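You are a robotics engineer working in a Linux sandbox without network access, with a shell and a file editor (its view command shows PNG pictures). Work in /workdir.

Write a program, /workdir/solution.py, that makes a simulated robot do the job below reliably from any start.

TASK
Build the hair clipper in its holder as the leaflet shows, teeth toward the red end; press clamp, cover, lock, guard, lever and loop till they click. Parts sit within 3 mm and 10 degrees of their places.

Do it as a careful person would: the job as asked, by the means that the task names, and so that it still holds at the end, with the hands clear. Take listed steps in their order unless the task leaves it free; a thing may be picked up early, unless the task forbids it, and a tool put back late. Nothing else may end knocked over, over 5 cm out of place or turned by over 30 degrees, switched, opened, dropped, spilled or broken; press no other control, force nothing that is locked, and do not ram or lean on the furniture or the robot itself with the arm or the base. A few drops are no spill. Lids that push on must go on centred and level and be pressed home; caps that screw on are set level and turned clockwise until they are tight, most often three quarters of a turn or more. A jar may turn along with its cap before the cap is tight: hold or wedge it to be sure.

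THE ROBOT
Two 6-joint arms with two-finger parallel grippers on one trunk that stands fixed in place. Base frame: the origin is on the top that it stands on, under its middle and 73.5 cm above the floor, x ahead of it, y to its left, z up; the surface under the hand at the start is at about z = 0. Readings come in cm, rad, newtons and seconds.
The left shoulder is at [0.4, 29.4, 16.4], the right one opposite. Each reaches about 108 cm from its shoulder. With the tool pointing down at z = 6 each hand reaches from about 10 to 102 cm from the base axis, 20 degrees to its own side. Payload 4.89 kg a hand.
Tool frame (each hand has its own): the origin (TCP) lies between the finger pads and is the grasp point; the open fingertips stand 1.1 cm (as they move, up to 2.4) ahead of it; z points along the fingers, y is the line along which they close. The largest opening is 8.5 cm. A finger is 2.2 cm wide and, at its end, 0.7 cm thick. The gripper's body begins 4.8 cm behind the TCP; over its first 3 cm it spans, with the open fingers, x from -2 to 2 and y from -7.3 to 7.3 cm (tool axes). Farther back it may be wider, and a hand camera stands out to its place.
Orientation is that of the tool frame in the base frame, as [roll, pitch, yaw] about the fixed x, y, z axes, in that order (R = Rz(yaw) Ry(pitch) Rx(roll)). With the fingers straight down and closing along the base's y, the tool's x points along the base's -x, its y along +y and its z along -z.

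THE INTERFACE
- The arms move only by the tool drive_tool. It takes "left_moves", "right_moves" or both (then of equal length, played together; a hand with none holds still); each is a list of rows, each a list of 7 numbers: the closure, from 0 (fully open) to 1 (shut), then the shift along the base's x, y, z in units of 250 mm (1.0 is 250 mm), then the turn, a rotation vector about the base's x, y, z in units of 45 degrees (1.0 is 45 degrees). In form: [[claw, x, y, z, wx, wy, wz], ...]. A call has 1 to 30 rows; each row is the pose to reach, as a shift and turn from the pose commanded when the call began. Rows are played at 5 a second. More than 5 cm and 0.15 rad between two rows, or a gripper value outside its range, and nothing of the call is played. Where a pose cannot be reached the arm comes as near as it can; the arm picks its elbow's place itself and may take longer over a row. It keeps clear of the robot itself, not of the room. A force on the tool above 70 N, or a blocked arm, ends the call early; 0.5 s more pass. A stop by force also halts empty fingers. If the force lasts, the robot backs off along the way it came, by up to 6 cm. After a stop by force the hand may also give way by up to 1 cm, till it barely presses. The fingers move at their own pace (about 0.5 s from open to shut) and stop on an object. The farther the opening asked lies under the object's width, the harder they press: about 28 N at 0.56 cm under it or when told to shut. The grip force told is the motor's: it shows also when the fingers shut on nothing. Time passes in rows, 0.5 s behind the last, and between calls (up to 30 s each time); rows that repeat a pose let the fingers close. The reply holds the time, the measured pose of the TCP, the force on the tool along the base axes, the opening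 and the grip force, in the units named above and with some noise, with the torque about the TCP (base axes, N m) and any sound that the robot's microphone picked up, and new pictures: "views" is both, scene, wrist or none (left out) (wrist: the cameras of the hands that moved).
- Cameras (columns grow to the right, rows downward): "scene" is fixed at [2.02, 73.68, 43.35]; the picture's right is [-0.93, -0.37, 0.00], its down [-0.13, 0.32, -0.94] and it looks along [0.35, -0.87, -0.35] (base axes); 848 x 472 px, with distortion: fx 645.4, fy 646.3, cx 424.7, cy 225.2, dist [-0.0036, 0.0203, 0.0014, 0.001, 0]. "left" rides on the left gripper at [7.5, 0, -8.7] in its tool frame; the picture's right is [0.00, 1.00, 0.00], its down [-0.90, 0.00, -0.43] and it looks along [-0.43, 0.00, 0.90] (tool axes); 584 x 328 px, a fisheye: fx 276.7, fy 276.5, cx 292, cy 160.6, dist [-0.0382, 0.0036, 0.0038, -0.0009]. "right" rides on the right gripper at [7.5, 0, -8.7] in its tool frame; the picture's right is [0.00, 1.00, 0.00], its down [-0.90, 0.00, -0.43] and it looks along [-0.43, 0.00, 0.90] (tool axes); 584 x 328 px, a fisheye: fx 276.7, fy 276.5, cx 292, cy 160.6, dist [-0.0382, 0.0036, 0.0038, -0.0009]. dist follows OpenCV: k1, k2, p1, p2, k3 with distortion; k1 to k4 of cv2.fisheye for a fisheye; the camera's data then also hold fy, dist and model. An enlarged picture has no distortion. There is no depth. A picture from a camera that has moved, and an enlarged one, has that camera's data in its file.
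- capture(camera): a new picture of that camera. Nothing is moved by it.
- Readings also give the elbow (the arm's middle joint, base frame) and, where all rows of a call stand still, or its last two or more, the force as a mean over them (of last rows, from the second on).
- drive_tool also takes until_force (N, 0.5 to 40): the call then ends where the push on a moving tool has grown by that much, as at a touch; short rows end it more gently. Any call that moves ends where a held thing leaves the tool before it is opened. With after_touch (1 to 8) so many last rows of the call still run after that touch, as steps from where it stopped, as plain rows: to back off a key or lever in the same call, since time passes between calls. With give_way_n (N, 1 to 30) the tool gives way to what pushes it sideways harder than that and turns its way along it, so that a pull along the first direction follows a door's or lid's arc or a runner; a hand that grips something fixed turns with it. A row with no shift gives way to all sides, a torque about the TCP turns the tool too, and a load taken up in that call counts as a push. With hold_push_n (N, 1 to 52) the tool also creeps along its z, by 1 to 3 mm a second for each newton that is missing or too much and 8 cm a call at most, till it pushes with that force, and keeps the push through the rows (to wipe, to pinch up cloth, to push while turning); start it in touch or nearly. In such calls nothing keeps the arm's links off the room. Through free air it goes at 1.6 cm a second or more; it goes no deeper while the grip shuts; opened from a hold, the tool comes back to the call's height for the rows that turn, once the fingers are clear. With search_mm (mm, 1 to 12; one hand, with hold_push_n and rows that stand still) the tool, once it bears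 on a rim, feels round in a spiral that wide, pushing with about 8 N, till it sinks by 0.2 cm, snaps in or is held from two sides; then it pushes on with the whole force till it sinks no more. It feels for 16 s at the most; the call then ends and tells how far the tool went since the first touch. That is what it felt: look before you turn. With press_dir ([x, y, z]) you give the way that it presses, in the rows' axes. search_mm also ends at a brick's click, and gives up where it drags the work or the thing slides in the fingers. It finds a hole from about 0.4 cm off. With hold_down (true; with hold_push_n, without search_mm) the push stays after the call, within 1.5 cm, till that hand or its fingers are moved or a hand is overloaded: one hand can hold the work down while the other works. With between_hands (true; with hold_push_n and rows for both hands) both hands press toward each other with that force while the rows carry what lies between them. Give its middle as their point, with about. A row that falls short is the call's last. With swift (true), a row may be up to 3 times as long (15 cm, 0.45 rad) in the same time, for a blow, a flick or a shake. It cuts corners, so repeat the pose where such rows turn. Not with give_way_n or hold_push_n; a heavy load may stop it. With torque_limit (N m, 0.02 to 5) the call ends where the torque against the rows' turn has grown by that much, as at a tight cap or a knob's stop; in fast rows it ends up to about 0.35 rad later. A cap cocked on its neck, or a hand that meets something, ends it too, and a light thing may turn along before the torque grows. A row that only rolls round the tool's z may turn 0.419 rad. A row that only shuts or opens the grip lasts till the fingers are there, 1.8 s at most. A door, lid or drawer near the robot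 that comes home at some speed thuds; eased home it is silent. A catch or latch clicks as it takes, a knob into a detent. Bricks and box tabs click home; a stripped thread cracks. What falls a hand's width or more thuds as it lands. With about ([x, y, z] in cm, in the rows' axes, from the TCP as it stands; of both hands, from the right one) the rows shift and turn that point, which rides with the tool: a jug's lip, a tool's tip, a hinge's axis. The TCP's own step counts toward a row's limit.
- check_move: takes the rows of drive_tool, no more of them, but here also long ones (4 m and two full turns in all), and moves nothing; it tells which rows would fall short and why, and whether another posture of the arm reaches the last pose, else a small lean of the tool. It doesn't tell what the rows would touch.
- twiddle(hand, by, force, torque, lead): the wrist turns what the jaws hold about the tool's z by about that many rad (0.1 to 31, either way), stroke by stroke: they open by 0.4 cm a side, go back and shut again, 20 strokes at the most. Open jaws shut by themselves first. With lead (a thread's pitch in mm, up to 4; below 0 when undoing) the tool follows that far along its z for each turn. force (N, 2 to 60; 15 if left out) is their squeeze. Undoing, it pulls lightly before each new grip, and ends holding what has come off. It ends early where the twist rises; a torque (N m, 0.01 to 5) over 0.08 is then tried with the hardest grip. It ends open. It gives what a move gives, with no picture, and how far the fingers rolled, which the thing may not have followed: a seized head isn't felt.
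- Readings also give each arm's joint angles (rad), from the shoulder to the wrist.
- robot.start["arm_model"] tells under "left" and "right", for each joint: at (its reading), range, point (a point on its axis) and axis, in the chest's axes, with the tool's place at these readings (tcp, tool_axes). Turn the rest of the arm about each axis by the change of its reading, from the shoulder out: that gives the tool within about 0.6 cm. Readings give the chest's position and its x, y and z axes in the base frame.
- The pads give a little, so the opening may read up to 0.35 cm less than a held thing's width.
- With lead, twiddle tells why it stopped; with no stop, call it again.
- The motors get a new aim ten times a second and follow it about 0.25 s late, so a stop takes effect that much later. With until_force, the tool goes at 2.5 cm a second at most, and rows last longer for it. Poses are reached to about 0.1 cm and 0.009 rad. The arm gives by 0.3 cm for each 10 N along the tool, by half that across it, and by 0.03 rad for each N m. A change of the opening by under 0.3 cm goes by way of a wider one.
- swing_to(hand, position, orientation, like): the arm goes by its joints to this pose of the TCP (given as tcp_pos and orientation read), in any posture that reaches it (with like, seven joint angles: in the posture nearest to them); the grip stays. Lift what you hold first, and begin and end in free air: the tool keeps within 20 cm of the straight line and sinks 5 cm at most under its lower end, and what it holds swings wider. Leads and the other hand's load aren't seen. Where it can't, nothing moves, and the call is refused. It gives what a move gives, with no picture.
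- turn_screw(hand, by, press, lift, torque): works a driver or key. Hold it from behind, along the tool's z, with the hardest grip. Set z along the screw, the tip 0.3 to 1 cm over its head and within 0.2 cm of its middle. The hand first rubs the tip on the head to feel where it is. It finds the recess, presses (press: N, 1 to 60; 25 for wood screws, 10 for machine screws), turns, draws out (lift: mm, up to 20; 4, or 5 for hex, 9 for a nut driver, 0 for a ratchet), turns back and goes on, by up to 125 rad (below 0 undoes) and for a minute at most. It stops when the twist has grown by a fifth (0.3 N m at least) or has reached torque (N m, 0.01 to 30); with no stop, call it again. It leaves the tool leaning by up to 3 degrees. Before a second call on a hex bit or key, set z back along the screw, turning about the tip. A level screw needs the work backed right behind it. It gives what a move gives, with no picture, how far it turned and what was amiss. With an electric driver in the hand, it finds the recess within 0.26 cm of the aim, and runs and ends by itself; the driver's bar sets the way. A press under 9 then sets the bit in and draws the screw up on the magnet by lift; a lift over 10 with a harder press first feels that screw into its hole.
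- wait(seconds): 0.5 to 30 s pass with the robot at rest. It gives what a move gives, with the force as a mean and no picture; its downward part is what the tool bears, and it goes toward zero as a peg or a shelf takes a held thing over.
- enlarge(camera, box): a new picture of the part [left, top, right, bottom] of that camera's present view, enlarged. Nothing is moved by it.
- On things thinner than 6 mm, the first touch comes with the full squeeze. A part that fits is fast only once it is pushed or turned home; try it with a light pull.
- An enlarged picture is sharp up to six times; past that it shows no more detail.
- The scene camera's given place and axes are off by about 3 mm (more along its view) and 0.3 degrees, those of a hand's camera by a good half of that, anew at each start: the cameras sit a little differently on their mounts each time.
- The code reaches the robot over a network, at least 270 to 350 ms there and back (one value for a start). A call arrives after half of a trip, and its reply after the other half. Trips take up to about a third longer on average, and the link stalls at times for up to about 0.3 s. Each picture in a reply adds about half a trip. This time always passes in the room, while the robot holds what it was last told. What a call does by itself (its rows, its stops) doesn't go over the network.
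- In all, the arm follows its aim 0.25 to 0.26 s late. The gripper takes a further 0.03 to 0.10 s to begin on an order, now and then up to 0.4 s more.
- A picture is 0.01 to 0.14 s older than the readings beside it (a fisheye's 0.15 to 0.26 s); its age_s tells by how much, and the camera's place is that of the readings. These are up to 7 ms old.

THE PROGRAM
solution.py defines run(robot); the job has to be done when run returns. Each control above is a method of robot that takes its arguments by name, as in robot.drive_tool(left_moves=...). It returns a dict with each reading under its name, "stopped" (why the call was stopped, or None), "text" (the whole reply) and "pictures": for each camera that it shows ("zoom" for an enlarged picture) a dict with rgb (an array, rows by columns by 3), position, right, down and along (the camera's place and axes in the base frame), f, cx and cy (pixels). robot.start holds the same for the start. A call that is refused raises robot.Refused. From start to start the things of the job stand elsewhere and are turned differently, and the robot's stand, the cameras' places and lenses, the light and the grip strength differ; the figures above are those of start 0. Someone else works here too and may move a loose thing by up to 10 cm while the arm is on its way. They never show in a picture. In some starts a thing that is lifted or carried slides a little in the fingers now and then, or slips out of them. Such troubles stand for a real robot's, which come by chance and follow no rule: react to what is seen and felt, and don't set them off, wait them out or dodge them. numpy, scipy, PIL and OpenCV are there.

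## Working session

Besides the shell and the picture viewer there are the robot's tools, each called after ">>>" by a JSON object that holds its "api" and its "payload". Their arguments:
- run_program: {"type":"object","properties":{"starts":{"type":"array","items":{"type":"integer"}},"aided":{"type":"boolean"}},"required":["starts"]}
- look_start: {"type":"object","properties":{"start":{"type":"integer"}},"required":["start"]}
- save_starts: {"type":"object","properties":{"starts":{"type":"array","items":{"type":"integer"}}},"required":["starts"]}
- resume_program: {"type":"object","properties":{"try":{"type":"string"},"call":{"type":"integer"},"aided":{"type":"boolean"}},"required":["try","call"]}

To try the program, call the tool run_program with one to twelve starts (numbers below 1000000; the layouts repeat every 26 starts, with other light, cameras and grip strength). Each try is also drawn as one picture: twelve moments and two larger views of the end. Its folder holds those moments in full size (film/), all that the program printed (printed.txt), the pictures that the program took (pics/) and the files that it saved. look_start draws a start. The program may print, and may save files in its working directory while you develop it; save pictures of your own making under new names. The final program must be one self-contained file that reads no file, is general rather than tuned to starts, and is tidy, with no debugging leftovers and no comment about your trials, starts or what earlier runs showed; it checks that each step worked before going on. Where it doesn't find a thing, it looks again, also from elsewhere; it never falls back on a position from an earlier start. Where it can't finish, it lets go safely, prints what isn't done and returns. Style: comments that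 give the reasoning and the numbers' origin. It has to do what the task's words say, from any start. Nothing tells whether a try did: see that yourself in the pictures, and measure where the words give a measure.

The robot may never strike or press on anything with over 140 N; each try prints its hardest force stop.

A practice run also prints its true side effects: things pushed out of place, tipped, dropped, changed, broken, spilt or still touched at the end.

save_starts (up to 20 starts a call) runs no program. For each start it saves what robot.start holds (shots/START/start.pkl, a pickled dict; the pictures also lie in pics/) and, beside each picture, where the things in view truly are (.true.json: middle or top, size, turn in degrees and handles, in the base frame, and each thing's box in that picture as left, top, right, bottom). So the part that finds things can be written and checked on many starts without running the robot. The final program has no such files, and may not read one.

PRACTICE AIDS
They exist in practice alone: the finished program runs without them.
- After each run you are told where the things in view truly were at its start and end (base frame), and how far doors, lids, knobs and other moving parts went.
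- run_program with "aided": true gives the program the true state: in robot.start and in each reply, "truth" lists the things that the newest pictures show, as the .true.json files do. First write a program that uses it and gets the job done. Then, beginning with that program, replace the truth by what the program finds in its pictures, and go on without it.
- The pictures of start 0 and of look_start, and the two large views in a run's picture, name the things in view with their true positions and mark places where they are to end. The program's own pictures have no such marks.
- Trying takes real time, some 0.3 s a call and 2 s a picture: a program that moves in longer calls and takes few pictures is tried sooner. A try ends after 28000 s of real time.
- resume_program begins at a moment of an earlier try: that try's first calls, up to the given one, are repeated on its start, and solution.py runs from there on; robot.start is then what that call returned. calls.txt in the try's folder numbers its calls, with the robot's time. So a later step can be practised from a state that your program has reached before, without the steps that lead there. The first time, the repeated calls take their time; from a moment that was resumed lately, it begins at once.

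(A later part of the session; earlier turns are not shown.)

```bash
cd /workdir && ls -la . src dev runs && cat src/00_head.py src/10_geom.py
```

```text
.:
total 92
drwxr-xr-x  9 agent agent  4096 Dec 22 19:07 .
drwxr-xr-x 22 root  root   4096 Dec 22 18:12 ..
drwxr-xr-x  2 agent agent  4096 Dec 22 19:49 dev
drwxr-xr-x  2 agent agent  4096 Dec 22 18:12 pics
drwxr-xr-x 13 agent agent  4096 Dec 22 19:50 runs
drwxr-xr-x 27 agent agent  4096 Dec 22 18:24 shots
-rw-r--r--  1 agent agent 56211 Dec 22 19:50 solution.py
drwxr-xr-x  2 agent agent  4096 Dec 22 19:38 src
drwxr-xr-x  3 agent agent  4096 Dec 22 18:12 start0
drwxr-xr-x  2 agent agent  4096 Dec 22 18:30 v

dev:
total 160
drwxr-xr-x 2 agent agent  4096 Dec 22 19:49 .
drwxr-xr-x 9 agent agent  4096 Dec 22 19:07 ..
-rw-r--r-- 1 agent agent  3677 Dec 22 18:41 base0.py
-rw-r--r-- 1 agent agent   915 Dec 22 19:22 cover.par
-rw-r--r-- 1 agent agent  5671 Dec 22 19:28 eng.py
-rw-r--r-- 1 agent agent  5678 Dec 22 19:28 eng_old.py
-rw-r--r-- 1 agent agent   622 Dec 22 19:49 fake.py
-rw-r--r-- 1 agent agent  2485 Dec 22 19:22 fit2.py
-rw-r--r-- 1 agent agent  1781 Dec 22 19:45 fit3.py
-rw-r--r-- 1 agent agent  1909 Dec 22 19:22 fit_cover.py
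-rw-r--r-- 1 agent agent  1886 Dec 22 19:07 fit_holder.py
-rw-r--r-- 1 agent agent  5173 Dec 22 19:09 fit_parts.py
-rw-r--r-- 1 agent agent  3768 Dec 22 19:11 fit_shell.py
-rw-r--r-- 1 agent agent  1041 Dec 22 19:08 holder.par
-rw-r--r-- 1 agent agent  1041 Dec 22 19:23 holder2.par
-rw-r--r-- 1 agent agent  8464 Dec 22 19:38 job1.py
-rw-r--r-- 1 agent agent  1140 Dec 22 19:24 lay.py
-rw-r--r-- 1 agent agent   866 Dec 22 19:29 lib.py
-rw-r--r-- 1 agent agent   593 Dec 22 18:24 mont.py
-rw-r--r-- 1 agent agent  4577 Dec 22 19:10 parts.par
-rw-r--r-- 1 agent agent   636 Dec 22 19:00 plot.py
-rw-r--r-- 1 agent agent 20290 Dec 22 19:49 q.txt
-rw-r--r-- 1 agent agent   353 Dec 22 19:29 save.py
-rw-r--r-- 1 agent agent  3265 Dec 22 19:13 shell.par
-rw-r--r-- 1 agent agent  3389 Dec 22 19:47 shell2.par
-rw-r--r-- 1 agent agent   889 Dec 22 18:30 t1.py
-rw-r--r-- 1 agent agent  1683 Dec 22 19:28 t2.py
-rw-r--r-- 1 agent agent  1950 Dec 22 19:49 t3.py
-rw-r--r-- 1 agent agent   724 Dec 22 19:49 t4.py
-rw-r--r-- 1 agent agent   900 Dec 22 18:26 tab.py

runs:
total 52
drwxr-xr-x 13 agent agent 4096 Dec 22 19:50 .
drwxr-xr-x  9 agent agent 4096 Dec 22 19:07 ..
drwxr-xr-x  3 agent agent 4096 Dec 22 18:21 002_start1
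drwxr-xr-x  4 agent agent 4096 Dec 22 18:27 004_start0
drwxr-xr-x  4 agent agent 4096 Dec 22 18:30 005_start0
drwxr-xr-x  4 agent agent 4096 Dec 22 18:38 006_start0
drwxr-xr-x  4 agent agent 4096 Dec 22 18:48 007_start0
drwxr-xr-x  4 agent agent 4096 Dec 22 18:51 008_start0
drwxr-xr-x  4 agent agent 4096 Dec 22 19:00 009_start0
drwxr-xr-x  4 agent agent 4096 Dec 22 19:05 010_start0
drwxr-xr-x  4 agent agent 4096 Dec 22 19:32 011_start0
drwxr-xr-x  4 agent agent 4096 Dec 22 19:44 012_start0
drwxr-xr-x  4 agent agent 4096 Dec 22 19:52 013_start0

src:
total 52
drwxr-xr-x 2 agent agent 4096 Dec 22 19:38 .
drwxr-xr-x 9 agent agent 4096 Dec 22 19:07 ..
-rw-r--r-- 1 agent agent  426 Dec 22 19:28 00_head.py
-rw-r--r-- 1 agent agent 7059 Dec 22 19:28 10_geom.py
-rw-r--r-- 1 agent agent 7127 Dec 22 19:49 20_models.py
-rw-r--r-- 1 agent agent 3201 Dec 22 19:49 25_parts.py
-rw-r--r-- 1 agent agent 8797 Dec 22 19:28 30_vision.py
-rw-r--r-- 1 agent agent 7550 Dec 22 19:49 40_arm.py
"""Builds the hair clipper in its holder, in the order of the leaflet.

Lengths are cm, angles degrees unless a name says otherwise. Each thing has a frame of its
own with z up from its foot and x toward the teeth of the finished clipper. The hand's frame
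is the tool's turned upright: y along the closing line, z up, the camera on its -x side.
"""
import cv2
import numpy as np
from scipy.spatial.transform import Rotation


# ---------------------------------------------------------------- poses

def pose(x=0.0, y=0.0, z=0.0, yaw=0.0):
    """4x4 pose of an upright thing; cm and degrees."""
    T = np.eye(4)
    c, s = np.cos(np.radians(yaw)), np.sin(np.radians(yaw))
    T[:2, :2] = [[c, -s], [s, c]]
    T[:3, 3] = x, y, z
    return T


def twist(v):
    """4x4 pose from a shift (cm) and a rotation vector (rad)."""
    T = np.eye(4)
    T[:3, :3] = Rotation.from_rotvec(v[3:]).as_matrix()
    T[:3, 3] = v[:3]
    return T


def untwist(T):
    return np.r_[T[:3, 3], Rotation.from_matrix(T[:3, :3]).as_rotvec()]


def inv(T):
    return np.linalg.inv(T)


def apply(T, points):
    return np.asarray(points, float) @ T[:3, :3].T + T[:3, 3]


def yaw_of(T):
    return np.degrees(np.arctan2(T[1, 0] - T[0, 1], T[0, 0] + T[1, 1]))


def tilt_of(T):
    return np.degrees(np.arccos(np.clip(T[2, 2], -1, 1)))


def wrap(angle, period=360.0):
    return (angle + period / 2) % period - period / 2


def unit(v):
    return v / (np.linalg.norm(v, axis=-1, keepdims=True) + 1e-12)


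# ---------------------------------------------------------------- shapes

CREASE, OUTLINE, MARK = 0, 1, 2


class Shape:
    """A thing as the cameras see it: edges to look for, and convex solids that hide them.

    An edge lies between two faces and may be rounded. A CREASE shows whenever one of
    its faces does, an OUTLINE only where the surface turns away, a MARK lies in a face.
    """

    def __init__(self, spacing):
        self.spacing = spacing
        self.edges = []
        self.solids = []
        self.corners = []

    def edge(self, a, b, n1, n2, radius=0.0, kind=CREASE):
        self.edges.append(np.r_[a, b, n1, n2, radius, kind])

    def prism(self, outline, z0, z1, radius=0.0, smooth=False, creases=True, frame=None,
              edges="top side foot", solid=True):
        """The counter-clockwise outline drawn out from z0 to z1, its edges rounded by radius."""
        M = np.eye(3) if frame is None else np.array(frame, float).T
        P = np.array(outline, float)
        along = unit(np.roll(P, -1, 0) - P)
        out = np.c_[along[:, 1], -along[:, 0]]
        before = np.roll(out, 1, 0)
        core = P - radius * (out + before) / (1 + (out * before).sum(1))[:, None]
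        up, kind = M[:, 2], CREASE if creases else OUTLINE
        for i in range(len(P)):
            a, b, n = core[i], core[(i + 1) % len(P)], M @ np.r_[out[i], 0]
            if "top" in edges:
                self.edge(M @ np.r_[a, z1 - radius], M @ np.r_[b, z1 - radius], n, up, radius, kind)
            if "foot" in edges:
                self.edge(M @ np.r_[a, z0 + radius], M @ np.r_[b, z0 + radius], n, -up, radius, kind)
            if "side" in edges:
                self.edge(M @ np.r_[a, z0 + radius], M @ np.r_[a, z1 - radius], n, M @ np.r_[before[i], 0],
                          radius, OUTLINE if smooth else kind)
        if solid:
            normals = np.vstack([np.c_[out, np.zeros(len(P))], [0, 0, 1], [0, 0, -1]])
            self.solids.append((normals @ M.T, np.r_[(out * P).sum(1), z1, -z0] - 0.45 * radius - 0.01))
            self.corners.append(np.vstack([np.c_[P, np.full(len(P), z)] for z in (z0, z1)]) @ M.T)

    def box(self, x0, x1, y0, y1, z0, z1, radius=0.0, **options):
        (x0, x1), (y0, y1) = sorted((x0, x1)), sorted((y0, y1))
        self.prism([(x0, y0), (x1, y0), (x1, y1), (x0, y1)], z0, z1, radius, **options)

    def rod(self, x, y, r, z0, z1, radius=0.0, **options):
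        self.prism(circle(x, y, r), z0, z1, radius, smooth=True, **options)

    def loft(self, rings):
        """A smooth skin over counter-clockwise rings, from the bottom up; only its outline shows."""
        R = np.array(rings, float)
        faces = unit(np.cross(np.roll(R, -1, 1)[:-1] - R[1:], np.roll(R, -1, 1)[1:] - R[:-1]))
        faces = np.concatenate([np.tile([0, 0, -1.0], (1, R.shape[1], 1)), faces,
                                np.tile([0, 0, 1.0], (1, R.shape[1], 1))])
        for k, i in np.ndindex(R.shape[:2]):
            self.edge(R[k, i], R[k, (i + 1) % R.shape[1]], faces[k, i], faces[k + 1, i], kind=OUTLINE)
            if k:
                self.edge(R[k - 1, i], R[k, i], faces[k, i - 1], faces[k, i], kind=OUTLINE)
        self.corners.append(R.reshape(-1, 3))

    def mark(self, points, normal=(0, 0, 1), closed=True):
        P = np.array(points, float)
        for i in range(len(P) - (not closed)):
            self.edge(P[i], P[(i + 1) % len(P)], normal, normal, 0.0, MARK)

    def hole(self, x, y, r, z, normal=(0, 0, 1)):
        self.mark(np.c_[circle(x, y, r), np.full(20, z)], normal)

    def finish(self, samples=None):
        """Spread points along the edges."""
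        E = np.array(self.edges)
        if samples is None:
            count = np.maximum(1, np.round(np.linalg.norm(E[:, 3:6] - E[:, :3], axis=1) / self.spacing)).astype(int)
            samples = np.repeat(np.arange(len(E)), count), np.concatenate([(np.arange(n) + 0.5) / n for n in count])
        self.samples = samples
        E = E[samples[0]]
        self.points = E[:, :3] + (E[:, 3:6] - E[:, :3]) * samples[1][:, None]
        self.tangents = unit(E[:, 3:6] - E[:, :3])
        self.n1, self.n2, self.radius, self.kind = E[:, 6:9], E[:, 9:12], E[:, 12], E[:, 13]
        self.hull = np.vstack(self.corners)
        self.middle = (self.hull.min(0) + self.hull.max(0)) / 2
        self.reach = np.linalg.norm(self.hull - self.middle, axis=1).max()
        return self

    def hides(self, points, eye):
        """Which points (own frame) have one of the solids between them and the eye."""
        ray = eye - points
        start = points + 0.03 * unit(ray)
        hidden = np.zeros(len(points), bool)
        for normals, offsets in self.solids:
            room, speed = offsets - start @ normals.T, ray @ normals.T
            t = room / np.where(np.abs(speed) < 1e-9, 1e-9, speed)
            enter = np.where(speed <= -1e-9, t, 0).max(1)
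            leave = np.where(speed > -1e-9, t, 1).min(1)
            hidden |= np.maximum(enter, 0) < leave
        return hidden

    def facing(self, eye):
        """The points as an eye (own frame) sees them on the rounded edges, and which of them face it."""
        view = unit(eye - self.points)
        front1, front2 = (self.n1 * view).sum(1) > 0.02, (self.n2 * view).sum(1) > 0.02
        between = unit(self.n1 + self.n2)
        grazing = unit(np.cross(self.tangents, view))
        grazing *= np.sign((grazing * between).sum(1))[:, None]
        outline = front1 != front2
        points = self.points + self.radius[:, None] * np.where(outline[:, None], grazing, between)
        return points, outline | (front1 & front2 & (self.kind != OUTLINE))


def circle(x, y, r, n=20):
    a = np.arange(n) * 2 * np.pi / n
    r = r / np.cos(np.pi / n)
    return np.c_[x + r * np.cos(a), y + r * np.sin(a)]


ALONG_X = [(0, 0, 1), (0, -1, 0), (1, 0, 0)]    # outline in (z, -y), drawn out along x
ALONG_Y = [(1, 0, 0), (0, 0, 1), (0, -1, 0)]    # outline in (x, z), drawn out along -y
```

```bash
cd /workdir && cat src/20_models.py src/25_parts.py
```

```text
# ---------------------------------------------------------------- the things
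# All sizes were measured on the things themselves, in enlarged pictures from several sides.

# Half of the line where shell and cover meet, outside and inside, and half of the head; (x, y).
RIM = np.array([(-7.06, 0), (-7.01, .91), (-6.77, 1.42), (-6.23, 1.77), (-5.51, 2.0), (-4.5, 2.11), (-3, 2.24),
                (-1.5, 2.27), (0, 2.27), (1, 2.26), (2, 2.18), (3.5, 2.1), (4.5, 2.15), (5.2, 2.2), (5.71, 2.13),
                (5.89, 1.85), (5.87, 0)])
RIM_INSIDE = np.array([(-6.74, 0), (-6.72, .81), (-6.53, 1.22), (-6.08, 1.5), (-5.46, 1.7), (-4.5, 1.8), (-3, 1.93),
                       (-1.5, 1.97), (0, 1.97), (1, 1.96), (2, 1.88), (3.5, 1.79), (4.5, 1.85), (5.2, 1.88),
                       (5.51, 1.76), (5.64, 1.3), (5.66, 0)])
HEAD = np.array([(5.85, 1.62), (5.96, 2.03), (6.38, 2.23), (7, 2.25), (7.71, 2.21), (8.26, 2.09), (8.59, 1.69),
                 (8.64, 1.0)])
# The shell's ribs as (x0, x1, y0, y1, top); one with y0 > 0 has a twin on the other side.
RIBS = [(-6.34, -6.1, -.7, .7, 1.0), (-3.74, -2.15, 1.35, 1.59, 1.0), (-1.2, -.95, -.8, .8, 1.2),
        (-.29, 0, -.5, .5, .71), (.36, 1.05, .65, .84, .71), (1.3, 1.59, -.5, .5, .71), (2.04, 2.29, -.79, .79, .91),
        (2.95, 4.54, 1.24, 1.65, 1.0), (5.2, 5.44, .7, 1.3, .91), (-5.04, -4.65, 1.56, 1.72, 2.0),
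        (5.15, 5.54, 1.66, 1.82, 2.0)]


def mirrored(half):
    return np.vstack([half * [1, -1], half[::-1]])


def holder_shape():
    s = Shape(0.3)
    s.box(-11.48, 11.48, -4.48, 4.48, 0, 1.175, 0.09)
    s.box(-9.18, 8.36, -2.97, 2.97, 1.1, 2.975, 0.09, edges="top side")
    s.box(7.48, 8.28, -1.57, 1.57, 2.9, 3.86, 0.04, edges="top side")
    s.box(-9.08, -8.38, -1.15, 1.15, 2.9, 3.64, 0.04, edges="top side")
    for side in (1, -1):
        for x in (5.6, -2.8):
            s.box(x - 0.67, x + 0.67, side * 2.36, side * 2.95, 2.9, 3.87, 0.04, edges="top side")
        for x in (10.4, -10.4):
            s.rod(x, side * 3.3, 0.4, 1.15, 1.35, 0.02, edges="top")
    return s.finish()


def rest_shape():
    s = Shape(0.3)
    s.box(-9, 9, -2.2, 2.2, 0, 0.5, 0.08)
    for side in (1, -1):
        s.box(-8.7, 8.7, side * 0.41, side * 0.79, 0.4, 1.4, 0.05, edges="top side")
    return s.finish()


def shell_shape():
    s = Shape(0.15)
    for side in (1, -1):
        outer, inner = RIM * [1, side], RIM_INSIDE * [1, side]
        for line in (outer, inner):
            s.mark(np.c_[line, np.full(len(line), 1.61)], closed=False)
        corners = [0, 1, 3, 5, 8, 11, 13, 15, 16]
        for i, j in zip(corners, corners[1:]):
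            s.prism(np.array([outer[i], inner[i], inner[j], outer[j]])[::side], 0.1, 1.57, edges="")
        s.rod(-0.15, side * 1.15, 0.275, 0.4, 1.47, 0.02, edges="top side")
        s.rod(-0.15, side * 1.15, 0.148, 1.47, 2.04, 0.1, creases=False, edges="top side")
        s.rod(7.05, side * 1.1, 0.195, 1.6, 3.49, 0.18, creases=False, edges="top side")
    s.prism(mirrored(HEAD), 0.1, 1.61, 0.05, smooth=True, edges="top")
    s.box(-6.5, 6, -1.8, 1.8, 0, 0.3, edges="")
    for x0, x1, y0, y1, top in RIBS:
        for side in (1, -1)[:1 + (y0 > 0)]:
            s.box(x0, x1, side * y0, side * y1, 0.35, top, 0.04, edges="top")
    s.box(-8.6, -6.9, -0.67, 0.67, 0.8, 1.16, 0.05, edges="top")
    s.box(3.8, 5.13, -3.67, -2.0, 0.8, 1.16, 0.05, edges="top")
    for x, y in ((-8.0, 0), (4.45, -3.05)):
        s.rod(x, y, 0.195, 1.16, 1.94, 0.18, creases=False, edges="top side")
    return s.finish()


def cover_shape():
    s = Shape(0.15)
    rim = mirrored(RIM[1:-1])
    levels = [(0, 1, 0, 0), (.97, .98, .02, .02), (1.36, .955, .19, .22), (1.69, .87, .53, .46), (1.96, .4, 1.0, .75)]
    s.loft([np.c_[np.interp(rim[:, 0], [-7.2, -4.5, 4.5, 6.1], [tail - 7.2, 0.3 * tail - 4.5, 4.5, 6.1 - front]),
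                  rim[:, 1] * width, np.full(len(rim), z)] for z, width, tail, front in levels])
    s.mark([(-3.75, -0.9, 1.99), (2.25, -0.9, 1.99), (2.25, 0.9, 1.99), (-3.75, 0.9, 1.99)])
    s.prism(mirrored(np.array([(-6.85, .85), (-6.1, 1.6), (-4.5, 1.95), (5.7, 1.95)])), 0.05, 1.3, edges="")
    s.box(-6.1, 5.3, -1.5, 1.5, 1.3, 1.75, edges="")
    return s.finish()


def slider_shape():
    s = Shape(0.07)
    s.box(-0.6, 0.6, -0.6, 0.6, 0, 1.0, 0.1)
    s.rod(0, 0, 0.3, 0.95, 1.82, 0.15, edges="top side")
    return s.finish()


def board_shape():
    s = Shape(0.1)
    s.box(-1.3, 1.3, -1.6, 1.6, 0, 0.16, 0.01, edges="top")
    s.hole(0, 0, 0.38, 0.16)
    for side in (1, -1):
        s.hole(-0.8, side * 1.15, 0.206, 0.16)
    s.box(0.51, 1.24, -1.08, 0.29, 0.16, 1.06, 0.02)
    s.rod(0.885, 0.9, 0.3, 0.16, 0.97, 0.03, edges="top side")
    for x, y in ((-0.95, 0), (-0.95, 0.4), (-0.95, -0.4), (-0.05, 1.02), (-0.05, -1.02)):
        s.box(x - 0.15, x + 0.15, y - 0.08, y + 0.08, 0.16, 0.22, edges="top", solid=False)
    return s.finish()


def motor_shape():
    s = Shape(0.1)
    section = mirrored(np.array([(0, .79), (.44, 1.12), (.9, 1.19), (1.36, 1.12), (1.8, .79)]))
    s.prism(section, -0.91, 1.39, 0.02, smooth=True, frame=ALONG_X)
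    s.prism(section, -1.39, -0.91, 0.02, smooth=True, frame=ALONG_X, edges="side foot")
    s.rod(0.88, 0, 0.4, 1.49, 1.79, 0.02, frame=ALONG_X)
    return s.finish()


def battery_shape():
    s = Shape(0.12)
    s.box(-2.39, 2.39, -1.3, 1.3, 0, 1.9, 0.45, creases=False)
    s.box(1.8, 2.4, -0.74, 0.74, 0.5, 1.92, 0.05)
    return s.finish()


def clamp_shape():
    s = Shape(0.1)
    s.box(-0.6, 0.6, -1.575, 1.575, 1.28, 1.62, 0.09)
    for side in (1, -1):
        s.box(-0.6, 0.6, side * 1.26, side * 1.575, 0, 1.35, 0.09, edges="side foot")
    return s.finish()


def pinned_shape(x0, x1, half_width, height, teeth=0.0):
    """The block and the two plates: a slab with a hole for each of the head's pins."""
    s = Shape(0.1)
    s.box(x0, x1, -half_width, half_width, 0, height, 0.02, edges="top" if teeth else "top side foot")
    for side in (1, -1):
        s.hole(0, side * 1.1, 0.255, height)
    if teeth:
        s.box(x1, x1 + teeth, 0.05 - half_width, half_width - 0.05, 0, height - 0.08, edges="")
    return s.finish()


def lock_shape():
    s = Shape(0.1)
    s.box(-0.7, 0.7, -1.7, 1.7, 0, 0.98, 0.1)
    return s.finish()


def guard_shape():
    s = Shape(0.2)
    s.box(-1.78, 0.2, -2.61, 2.61, 0.62, 0.87, 0.03)
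    fin = [(-1.58, .82), (1.11, .09), (1.71, .45), (.8, 1.67), (-.63, 1.67), (-1.58, 1.16)]
    for k in range(-5, 6):
        s.prism(fin, 0.51 * k - 0.077, 0.51 * k + 0.077, frame=ALONG_Y, edges="top foot")
    for side in (1, -1):
        s.box(-1.78, 0.11, side * 2.32, side * 2.61, 0, 0.65, 0.03, edges="side foot")
    return s.finish()


def lever_shape():
    s = Shape(0.1)
    s.rod(0, 0, 0.596, 0, 0.86, 0.09)
    s.hole(0, 0, 0.235, 0.86)
    s.box(-3.3, -0.4, -0.39, 0.195, 0, 0.84, 0.1)
    s.box(-3.4, -2.71, -0.77, 0.2, 0, 1.05, 0.15)
    return s.finish()


def loop_shape():
    s = Shape(0.1)
    for x, outside, inside in ((0, 0.585, 0.234), (-1.435, 0.99, 0.64)):
        s.rod(x, 0, outside, 0, 0.89, 0.08)
        s.hole(x, 0, inside, 0.89)
    return s.finish()


class Part:
    """A part and how it is handled.

    seat: its place in the shell (the shell's own: in the holder). grip: where the fingertips end on it.
    width: what the fingers span there. entry: how far over its seat it first meets anything.
    drop: how far over its seat it is let go, where the fingertips would meet the rim first.
    """

    def __init__(self, name, shape, seat, grip, width, entry, drop=0.0, fold=1, clicks=False, lies_at=0.0):
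        self.name, self.shape, self.seat, self.grip, self.width = name, shape, seat, grip, width
        self.entry, self.drop, self.fold, self.clicks, self.lies_at = entry, drop, fold, clicks, lies_at
        self.grip = grip @ pose(z=tip_depth(width))


def leaflet_steps():
    """The parts in the leaflet's order."""
    return [
        # Between the holder's side stops and clear of the lever's tab.
        Part("shell", shell_shape(), pose(-1.25, 0, 3.0), pose(1.2, 0, 0.55), 4.5, 0.9),
        # The fingers stand ahead of the board's posts and over the ribs.
        Part("slider", slider_shape(), pose(0.65, 0, 0.38), pose(0.75, 0, 0.62), 1.2, 0.35, fold=4),
        Part("board", board_shape(), pose(0.65, 0, 1.47), pose(0, 0, -0.12), 3.2, 0.75, drop=0.27, lies_at=1.4),
        Part("motor", motor_shape(), pose(3.75, 0, 0.38), pose(0, 0, 0.95), 2.38, 0.7, drop=0.3),
        Part("battery", battery_shape(), pose(-3.65, 0, 0.38), pose(0.3, 0, 1.05), 2.6, 0.9, drop=0.2),
        Part("clamp", clamp_shape(), pose(3.75, 0, 1.0), pose(0, 0, 0.85), 3.15, 1.2, fold=2, clicks=True),
        Part("cover", cover_shape(), pose(0, 0, 1.6), pose(-0.5, 0, 0.3), 4.55, 1.0, clicks=True),
        Part("block", pinned_shape(-0.9, 1.6, 1.7, 0.9), pose(7.05, 0, 1.6), pose(0.35, 0, 0.2), 3.4, 1.9),
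        Part("gold plate", pinned_shape(-0.8, 2.3, 2.0, 0.24, 0.5), pose(7.05, 0, 2.5), pose(0.6, 0, -0.2), 4.0, 1.0,
             lies_at=1.4),
        Part("steel plate", pinned_shape(-1.0, 2.7, 2.3, 0.3, 0.5), pose(7.05, 0, 2.75), pose(0.7, 0, -0.2), 4.6, 0.75,
             lies_at=1.4),
        Part("lock", lock_shape(), pose(7.05, 0, 3.05), pose(0.25, 0, 0.25), 3.4, 0.45, fold=2, clicks=True),
        Part("guard", guard_shape(), pose(9.74, 0, 2.43), pose(-0.6, 0, 0.15), 5.22, 0.65, clicks=True),
        # Held by its ends: no finger fits between it and the cover.
        Part("lever", lever_shape(), pose(4.45, -3.05, 1.16), pose(-1.4, -0.55, 0.2, 90), 4.0, 0.8, clicks=True),
        # Held by the large ring: beside the small one the fingers would meet the shell.
        Part("loop", loop_shape(), pose(-8.0, 0, 1.16), pose(-1.435, 0, 0.15), 1.98, 0.8, clicks=True),
    ]


def hand_shape(width):
    """The fingers and their links, as far as they hide things from the hand's camera."""
    s, tip = Shape(1.0), -tip_depth(width)
    for side in (1, -1):
        s.box(-1.2, 1.2, side * (width / 2 - 0.02), side * (width / 2 + 0.85), tip - 0.05, tip + 4)
        s.box(-0.9, 0.9, side * width / 2, side * (width / 2 + 1.5), tip + 1.2, tip + 4, edges="")
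        s.box(-2.0, 2.0, side * (width / 2 - 0.1), side * (width / 2 + 3.6), tip + 3.6, 8, edges="")
    s.box(-2.0, 2.0, -7, 7, 4.6, 8, edges="")
    return s.finish()
```

```bash
cd /workdir && cat src/30_vision.py src/40_arm.py
```

```text
# ---------------------------------------------------------------- seeing

class View:
    """A picture and the pose of its camera (x right, y down, z along)."""

    def __init__(self, picture, camera):
        self.rgb = np.ascontiguousarray(picture["rgb"])
        self.camera = camera
        self.size = np.array(self.rgb.shape[1::-1])
        self.focal = np.array([picture["f"], picture.get("fy", picture["f"])], float)
        self.centre = np.array([picture["cx"], picture["cy"]], float)
        self.fisheye = np.array(picture["dist"][:4], float) if picture.get("model") == "fisheye" else None
        self.smooth = cv2.GaussianBlur(self.rgb.astype(np.float32), (0, 0), 0.9)

    def project(self, points):
        P = (np.asarray(points, float) - self.camera[:3, 3]) @ self.camera[:3, :3]
        if self.fisheye is None:
            return self.centre + self.focal * P[..., :2] / np.maximum(P[..., 2:], 1e-3)
        radius = np.linalg.norm(P[..., :2], axis=-1, keepdims=True) + 1e-12
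        angle = np.arctan2(radius, P[..., 2:])
        return self.centre + self.focal * P[..., :2] / radius * self.bent(angle)

    def bent(self, angle):
        return angle * np.polyval(np.r_[self.fisheye[::-1], 1], angle ** 2)

    def meet(self, pixels, z):
        """Where the rays of these pixels meet the level z."""
        q = (np.asarray(pixels, float) - self.centre) / self.focal
        if self.fisheye is not None:
            radius = np.linalg.norm(q, axis=-1, keepdims=True) + 1e-12
            angles = np.linspace(0, 1.45, 200)
            q = q / radius * np.tan(np.interp(radius, self.bent(angles), angles))
        ray = np.concatenate([q, np.ones_like(q[..., :1])], -1) @ self.camera[:3, :3].T
        return self.camera[:3, 3] + ray * (z - self.camera[2, 3]) / ray[..., 2:]

    def scale(self, point):
        """Pixels per cm at this point."""
        return np.linalg.norm(self.project(point + 0.01 * self.camera[:3, 1]) - self.project(point)) * 100

    def inside(self, pixels, margin=3):
        return ((pixels >= margin) & (pixels < self.size - margin - 1)).all(-1)

    def sample(self, pixels):
        Q = np.asarray(pixels, np.float32)
        return cv2.remap(self.smooth, Q[..., 0], Q[..., 1], cv2.INTER_LINEAR, borderMode=cv2.BORDER_REPLICATE)

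    def edges_of(self, shape, T, hiders=()):
        """The shape's edge points in sight (own frame), their pixels, and the edges' normals in the picture."""
        eye = apply(inv(T), self.camera[:3, 3])
        points, facing = shape.facing(eye)
        seen = np.flatnonzero(facing)
        seen = seen[~shape.hides(points[seen], eye)]
        for other, place in hiders:
            back = inv(place)
            seen = seen[~other.hides(apply(back @ T, points[seen]), apply(back, self.camera[:3, 3]))]
        pixels = self.project(apply(T, points[seen]))
        along = self.project(apply(T, points[seen] + 0.01 * shape.tangents[seen])) - pixels
        return points[seen], pixels, unit(np.c_[-along[:, 1], along[:, 0]])

    def nearest_edges(self, pixels, normals, reach):
        """For each pixel: how far along its normal the likeliest edge lies, and how clear that is (0 to 1)."""
        steps = np.arange(-np.ceil(reach) - 1, np.ceil(reach) + 1.01, 0.5)
        line = pixels[:, None] + normals[:, None] * steps[:, None]
        along = np.c_[normals[:, 1], -normals[:, 0]][:, None]
        before, middle, after = (self.sample(line + d * along) for d in (-1.5, 0, 1.5))
        profile = (before + middle + after) / 3
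        across = np.linalg.norm(profile[:, 2:] - profile[:, :-2], axis=2)
        # A true edge changes across the line and not along it.
        clear = np.maximum(0, across - 0.5 * np.linalg.norm(after - before, axis=2)[:, 1:-1])[:, 1:-1]
        peak = (across[:, 1:-1] >= across[:, :-2]) & (across[:, 1:-1] > across[:, 2:])
        merit = peak * clear ** 0.7 * np.exp(-(steps[2:-2] / reach) ** 2)
        rows, best = np.arange(len(pixels)), merit.argmax(1)
        a, b, c = (across[rows, best + k] for k in range(3))
        offset = steps[best + 2] + 0.25 * np.clip((a - c) / np.minimum(a - 2 * b + c, -1e-6), -1, 1)
        strength = (clear * peak)[rows, best] ** 2
        return offset, strength / (strength + FAINT ** 2)


FAINT = 4.0         # grey levels per pixel: an edge this faint counts half; the cameras' grain stays under it
EDGE_ERROR = 0.06   # cm: what one edge point is worth, given that its neighbours share the model's error


def matches(view, shape, T, reach, hiders):
    """Edge points (own frame), where the picture has them, their normals and weights; reach in cm."""
    points, pixels, normals = view.edges_of(shape, T, hiders)
    keep = view.inside(pixels)
    points, pixels, normals = points[keep], pixels[keep], normals[keep]
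    if not len(points):
        return points, pixels, normals, np.zeros(0)
    offset, weight = view.nearest_edges(pixels, normals, max(2.0, reach * view.scale(apply(T, points.mean(0)))))
    return points, pixels + normals * offset[:, None], normals, weight


def settle(misfit, weight, v, spread, tolerance):
    """Robust Gauss-Newton steps on misfit(v) (cm), with v held near zero by its spread."""
    free = np.flatnonzero(spread)
    for _ in range(4):
        r = misfit(v)
        J = np.array([(misfit(v + 1e-4 * np.eye(len(v))[k]) - r) / 1e-4 for k in free]).T
        w = weight / (1 + (r / tolerance) ** 2) / EDGE_ERROR ** 2
        v = v.copy()
        v[free] -= np.linalg.solve(J.T @ (J * w[:, None]) + np.diag(spread[free] ** -2.0),
                                   J.T @ (w * r) + v[free] / spread[free] ** 2)
    return v


def fit(view, shape, start, spread, hiders=(), about=None, reaches=(0.2, 0.12, 0.07, 0.05)):
    """Lays the shape's edges on the picture's. spread: how far it may shift (cm) and turn (rad) in the frame
    about. Gives the pose and the share of the edges that were found there."""
    about = start if about is None else about
    spread, rest, v = np.array(spread, float), inv(about) @ start, np.zeros(6)
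    for reach in reaches:
        T = about @ twist(v) @ rest
        points, pixels, normals, weight = matches(view, shape, T, reach, hiders)
        if len(points) < 8:
            return start, 0.0
        scale = view.scale(apply(T, points.mean(0)))

        def misfit(u):
            return ((view.project(apply(about @ twist(u) @ rest, points)) - pixels) * normals).sum(1) / scale
        v = settle(misfit, weight, v, spread, max(0.3 * reach, 0.6 / scale))
    return about @ twist(v) @ rest, float(np.mean(weight * np.exp(-(misfit(v) / max(0.035, 1 / scale)) ** 2)))


def scan(view, shape, poses, radius, grain, hiders=(), keep=3):
    """Tries each pose at every level shift up to radius, in steps of grain (cm); gives the best (merit, pose)."""
    middle = apply(poses[0], shape.middle)
    shrink = min(1.0, 1 / (grain * view.scale(middle)))
    span = int(np.ceil(radius * view.scale(middle) * shrink))
    small = cv2.GaussianBlur(cv2.resize(view.rgb, None, fx=shrink, fy=shrink, interpolation=cv2.INTER_AREA)
                             .astype(np.float32), (0, 0), 0.6)
    gy, gx = np.gradient(small, axis=(0, 1))
    ways = np.arange(12) * np.pi / 12
    power = np.array([((gx * np.cos(a) + gy * np.sin(a)) ** 2).sum(2) for a in ways])
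    maps = (power - np.roll(power, 6, 0)) / (power + np.roll(power, 6, 0) + (1.5 * FAINT) ** 2)
    pad = 2 * span + 1
    maps = np.pad(np.maximum(maps, -0.2).astype(np.float32), ((0, 0), (pad, pad), (pad, pad)))
    windows = np.lib.stride_tricks.sliding_window_view(maps, (pad, pad), (1, 2))
    found = []
    for T in poses:
        _, pixels, normals = view.edges_of(shape, T, hiders)
        if len(pixels) < 8:
            continue
        every = 1 + len(pixels) // 250
        corner = np.round((pixels[::every] + 0.5) * shrink - 0.5).astype(int) + pad - span
        corner = np.clip(corner, 0, np.array(windows.shape[2:0:-1]) - 1)
        way = np.round(np.arctan2(normals[::every, 1], normals[::every, 0]) * 12 / np.pi).astype(int) % 12
        merit = windows[way, corner[:, 1], corner[:, 0]].mean(0)
        row, column = np.unravel_index(merit.argmax(), merit.shape)
        middle = apply(T, shape.middle)
        shift = view.meet(view.project(middle) + np.array([column - span, row - span]) / shrink, middle[2]) - middle
        found.append((float(merit.max()), pose(*shift) @ T))
    best = []
    for merit, T in sorted(found, key=lambda f: -f[0]):
        if len(best) < keep and all(apart(shape, T, other) > 4 * grain for _, other in best):
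            best.append((merit, T))
    return best


def apart(shape, A, B):
    """How far the shape's farthest point moves between two poses."""
    return np.linalg.norm(apply(A, shape.hull) - apply(B, shape.hull), axis=1).max()


# ---------------------------------------------------------------- one arm

UPRIGHT = np.diag([-1.0, 1, -1, 1])     # between the tool's frame and the hand's
CAMERA_LEAN = np.radians(25.42)
CAMERA = np.array([[0, np.cos(CAMERA_LEAN), np.sin(CAMERA_LEAN), -7.5], [1, 0, 0, 0],
                   [0, np.sin(CAMERA_LEAN), -np.cos(CAMERA_LEAN), 8.73], [0, 0, 0, 1]])     # as built, hand's frame
OPEN = 8.5
WRIST_OFFSET = 13.4     # the tool stands this far beside the plane of the arm (arm_model)
HAND_BALLS = 14
WRIST_RANGE = 172.0     # the last joint's range is 175 degrees


def tip_depth(width):
    """How far the fingertips lie under the TCP: each rides on a 5.75 cm link, 1.1 cm deep when open."""
    return np.sqrt(5.749 ** 2 - (width / 2 - 0.55) ** 2) - 3.3


class Stopped(Exception):
    """A move through what should have been free air did not get to its end."""


class Arm:
    """Moves one hand and takes its camera's pictures."""

    def __init__(self, robot, name):
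        self.robot, self.name = robot, name
        self.side = 1 if name == "left" else -1
        self.base = np.array(robot.start["arm_model"][name]["point"][0][:2], float)
        self.read(robot.start)
        self.aim = self.pose.copy()
        self.opening = OPEN
        self.lens = robot.start["pictures"][name]
        # The pictures' places differ from the tool's readings by a constant shift; the readings are used.
        self.shift = np.array(self.lens["position"]) - (self.pose @ CAMERA)[:3, 3]
        self.mount = np.eye(4)      # how the camera really sits, from where it should

    def read(self, reply):
        self.reply = reply
        tool = np.eye(4)
        tool[:3, :3] = Rotation.from_euler("xyz", reply[self.name + "_orientation"]).as_matrix()
        tool[:3, 3] = reply[self.name + "_tcp_pos"]
        self.pose = tool @ UPRIGHT
        self.width = reply[self.name + "_width"]
        self.force = np.array(reply.get(self.name + "_mean force", reply[self.name + "_wrist_force"]), float)
        self.joints = np.array(reply[self.name + "_joint angles"], float)

    def heading(self, T):
        """The way that the arm's plane points when the hand is at T."""
        dx, dy = T[:2, 3] - self.base
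        return np.degrees(np.arctan2(dy, dx) + self.side * np.arcsin(min(1, WRIST_OFFSET / np.hypot(dx, dy))))

    def wrist(self, T):
        return wrap(yaw_of(T) - self.heading(T))

    def balls(self, T, opening):
        """Hand and arm at T as balls (x, y, z, radius), the hand's first; None where the arm can't reach."""
        hand = [(0, 0, z, 4.3) for z in (9, 13, 17, 21, 25)] + [(-8.2, 0, 9.5, 3.3)]
        for side in (1, -1):
            hand += [(0, side * (opening / 2 + 0.3), z, 1.2) for z in (-1.2, 0.5)]
            hand += [(0, side * (opening / 2 + 1.5), 2.8, 2.0), (0, side * (4.2 + 0.12 * opening), 6.2, 2.3)]
        hand = np.array(hand, float)
        hand[:, :3] = apply(T, hand[:, :3])
        # Link lengths are those of arm_model: 24.2 and 10 to the wrist, forearm 39.2, upper arm 42.5.
        head = apply(T, [0, 0, 24.2])
        plane = pose(*self.base, 16.4, self.heading(pose(*head)))
        x, _, z = apply(inv(plane), head) - [10, 0, 0]
        span = np.hypot(x, z)
        if not 15 < span < 80.5:
            return None
        rise = np.arctan2(z, x) + np.arccos((span ** 2 + 42.5 ** 2 - 39.2 ** 2) / (2 * span * 42.5))
        ex, ez, y = 42.5 * np.cos(rise), 42.5 * np.sin(rise), -self.side * WRIST_OFFSET
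        joints = np.array([(x + 10, y, z, 4.5), (x, y, z, 5), (x, 0, z, 4.5), (ex, 0, ez, 5.5), (ex, y, ez, 6.5),
                           (0, y, 0, 6.5), (0, 0, 0, 7), (0, 0, -14, 7)])
        links = np.vstack([np.linspace(a, b, 2 + int(np.linalg.norm(b - a) / 5)) for a, b in zip(joints, joints[1:])])
        links[:, :3] = apply(plane, links[:, :3])
        return np.vstack([hand, links])

    def line(self, A, B, step=4.0):
        """Poses from A to B, eased at both ends; the wrist turns the way that its stops allow."""
        leans = [untwist(pose(yaw=-yaw_of(T)) @ T)[3:] for T in (A, B)]

        def at(f):
            T = pose(*(A[:3, 3] + f * (B[:3, 3] - A[:3, 3])))
            yaw = self.heading(T) + self.wrist(A) + f * (self.wrist(B) - self.wrist(A))
            return T @ pose(yaw=yaw) @ twist(np.r_[0, 0, 0, leans[0] + f * (leans[1] - leans[0])])
        marks = np.linspace(0, 1, 25)
        gaps = np.array([untwist(inv(at(a)) @ at(b)) for a, b in zip(marks, marks[1:])])
        # A row may be 5 cm and 0.15 rad long.
        cost = np.r_[0, np.cumsum(np.maximum(np.linalg.norm(gaps[:, :3], axis=1) / step,
                                             np.linalg.norm(gaps[:, 3:], axis=1) / 0.13) + 1e-9)]
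        pace = np.ones(int(np.ceil(cost[-1])))
        if len(pace) > 1:
            pace = np.r_[0.4, pace, 0.4]
        return [at(f) for f in np.interp(np.cumsum(pace) / pace.sum() * cost[-1], cost, marks)]

    def rows(self, poses):
        return [[float(x) for x in (1 - self.opening / OPEN, *(T[:3, 3] - self.aim[:3, 3]) / 25,
                                    *untwist(T @ inv(self.aim))[3:] / (np.pi / 4))] for T in poses]

    def play(self, poses, **options):
        """Drives through the poses; gives why that was stopped, or None."""
        for first in range(0, len(poses), 30):
            part = poses[first:first + 30]
            self.read(self.robot.drive_tool(**{self.name + "_moves": self.rows(part)}, **options))
            self.aim = part[-1]
            if self.reply["stopped"]:
                self.aim = self.pose.copy()
                return self.reply["stopped"]
        return None

    def go(self, *goals, step=4.0):
        """Through free air by way of these poses."""
        poses = [self.aim]
        for goal in goals:
            poses += self.line(poses[-1], goal, step)
        why = self.play(poses[1:] + poses[-1:])
        if why or np.linalg.norm(self.pose[:3, 3] - goals[-1][:3, 3]) > 1.0:
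            self.aim = self.pose.copy()
            raise Stopped(f"the {self.name} hand did not get where it should: {why}")

    def trim(self, goal, tolerance=0.04, tries=8):
        """The joints stick and land up to 0.1 cm off, but the readings are exact: correct until they agree."""
        for _ in range(tries):
            error = goal[:3, 3] - self.pose[:3, 3]
            if np.linalg.norm(error[:2]) < tolerance and abs(error[2]) < 2 * tolerance:
                return
            aim = self.aim.copy()
            aim[:3, 3] += 0.8 * error
            self.play([aim])

    def fingers(self, opening):
        self.opening = float(np.clip(opening, 0, OPEN))
        self.play([self.aim] * 2)

    def view_of(self, picture):
        camera = np.eye(4)
        U, _, V = np.linalg.svd(np.c_[picture["right"], picture["down"], picture["along"]])
        camera[:3, :3], camera[:3, 3] = U @ V, np.array(picture["position"]) - self.shift
        return View(picture, camera @ self.mount)

    def look(self):
        return self.view_of(self.robot.capture(camera=self.name)["pictures"][self.name])

    def look_at(self, point, radius):
        """An enlarged picture of what lies within radius of the point."""
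        whole = View(self.lens, self.pose @ CAMERA @ self.mount)
        half = np.clip(radius * whole.scale(point), 45, whole.size[1] / 2)
        middle = np.clip(whole.project(point), half, whole.size - half)
        box = [int(x) for x in np.r_[middle - half, middle + half]]
        return self.view_of(self.robot.enlarge(camera=self.name, box=box)["pictures"]["zoom"])
```

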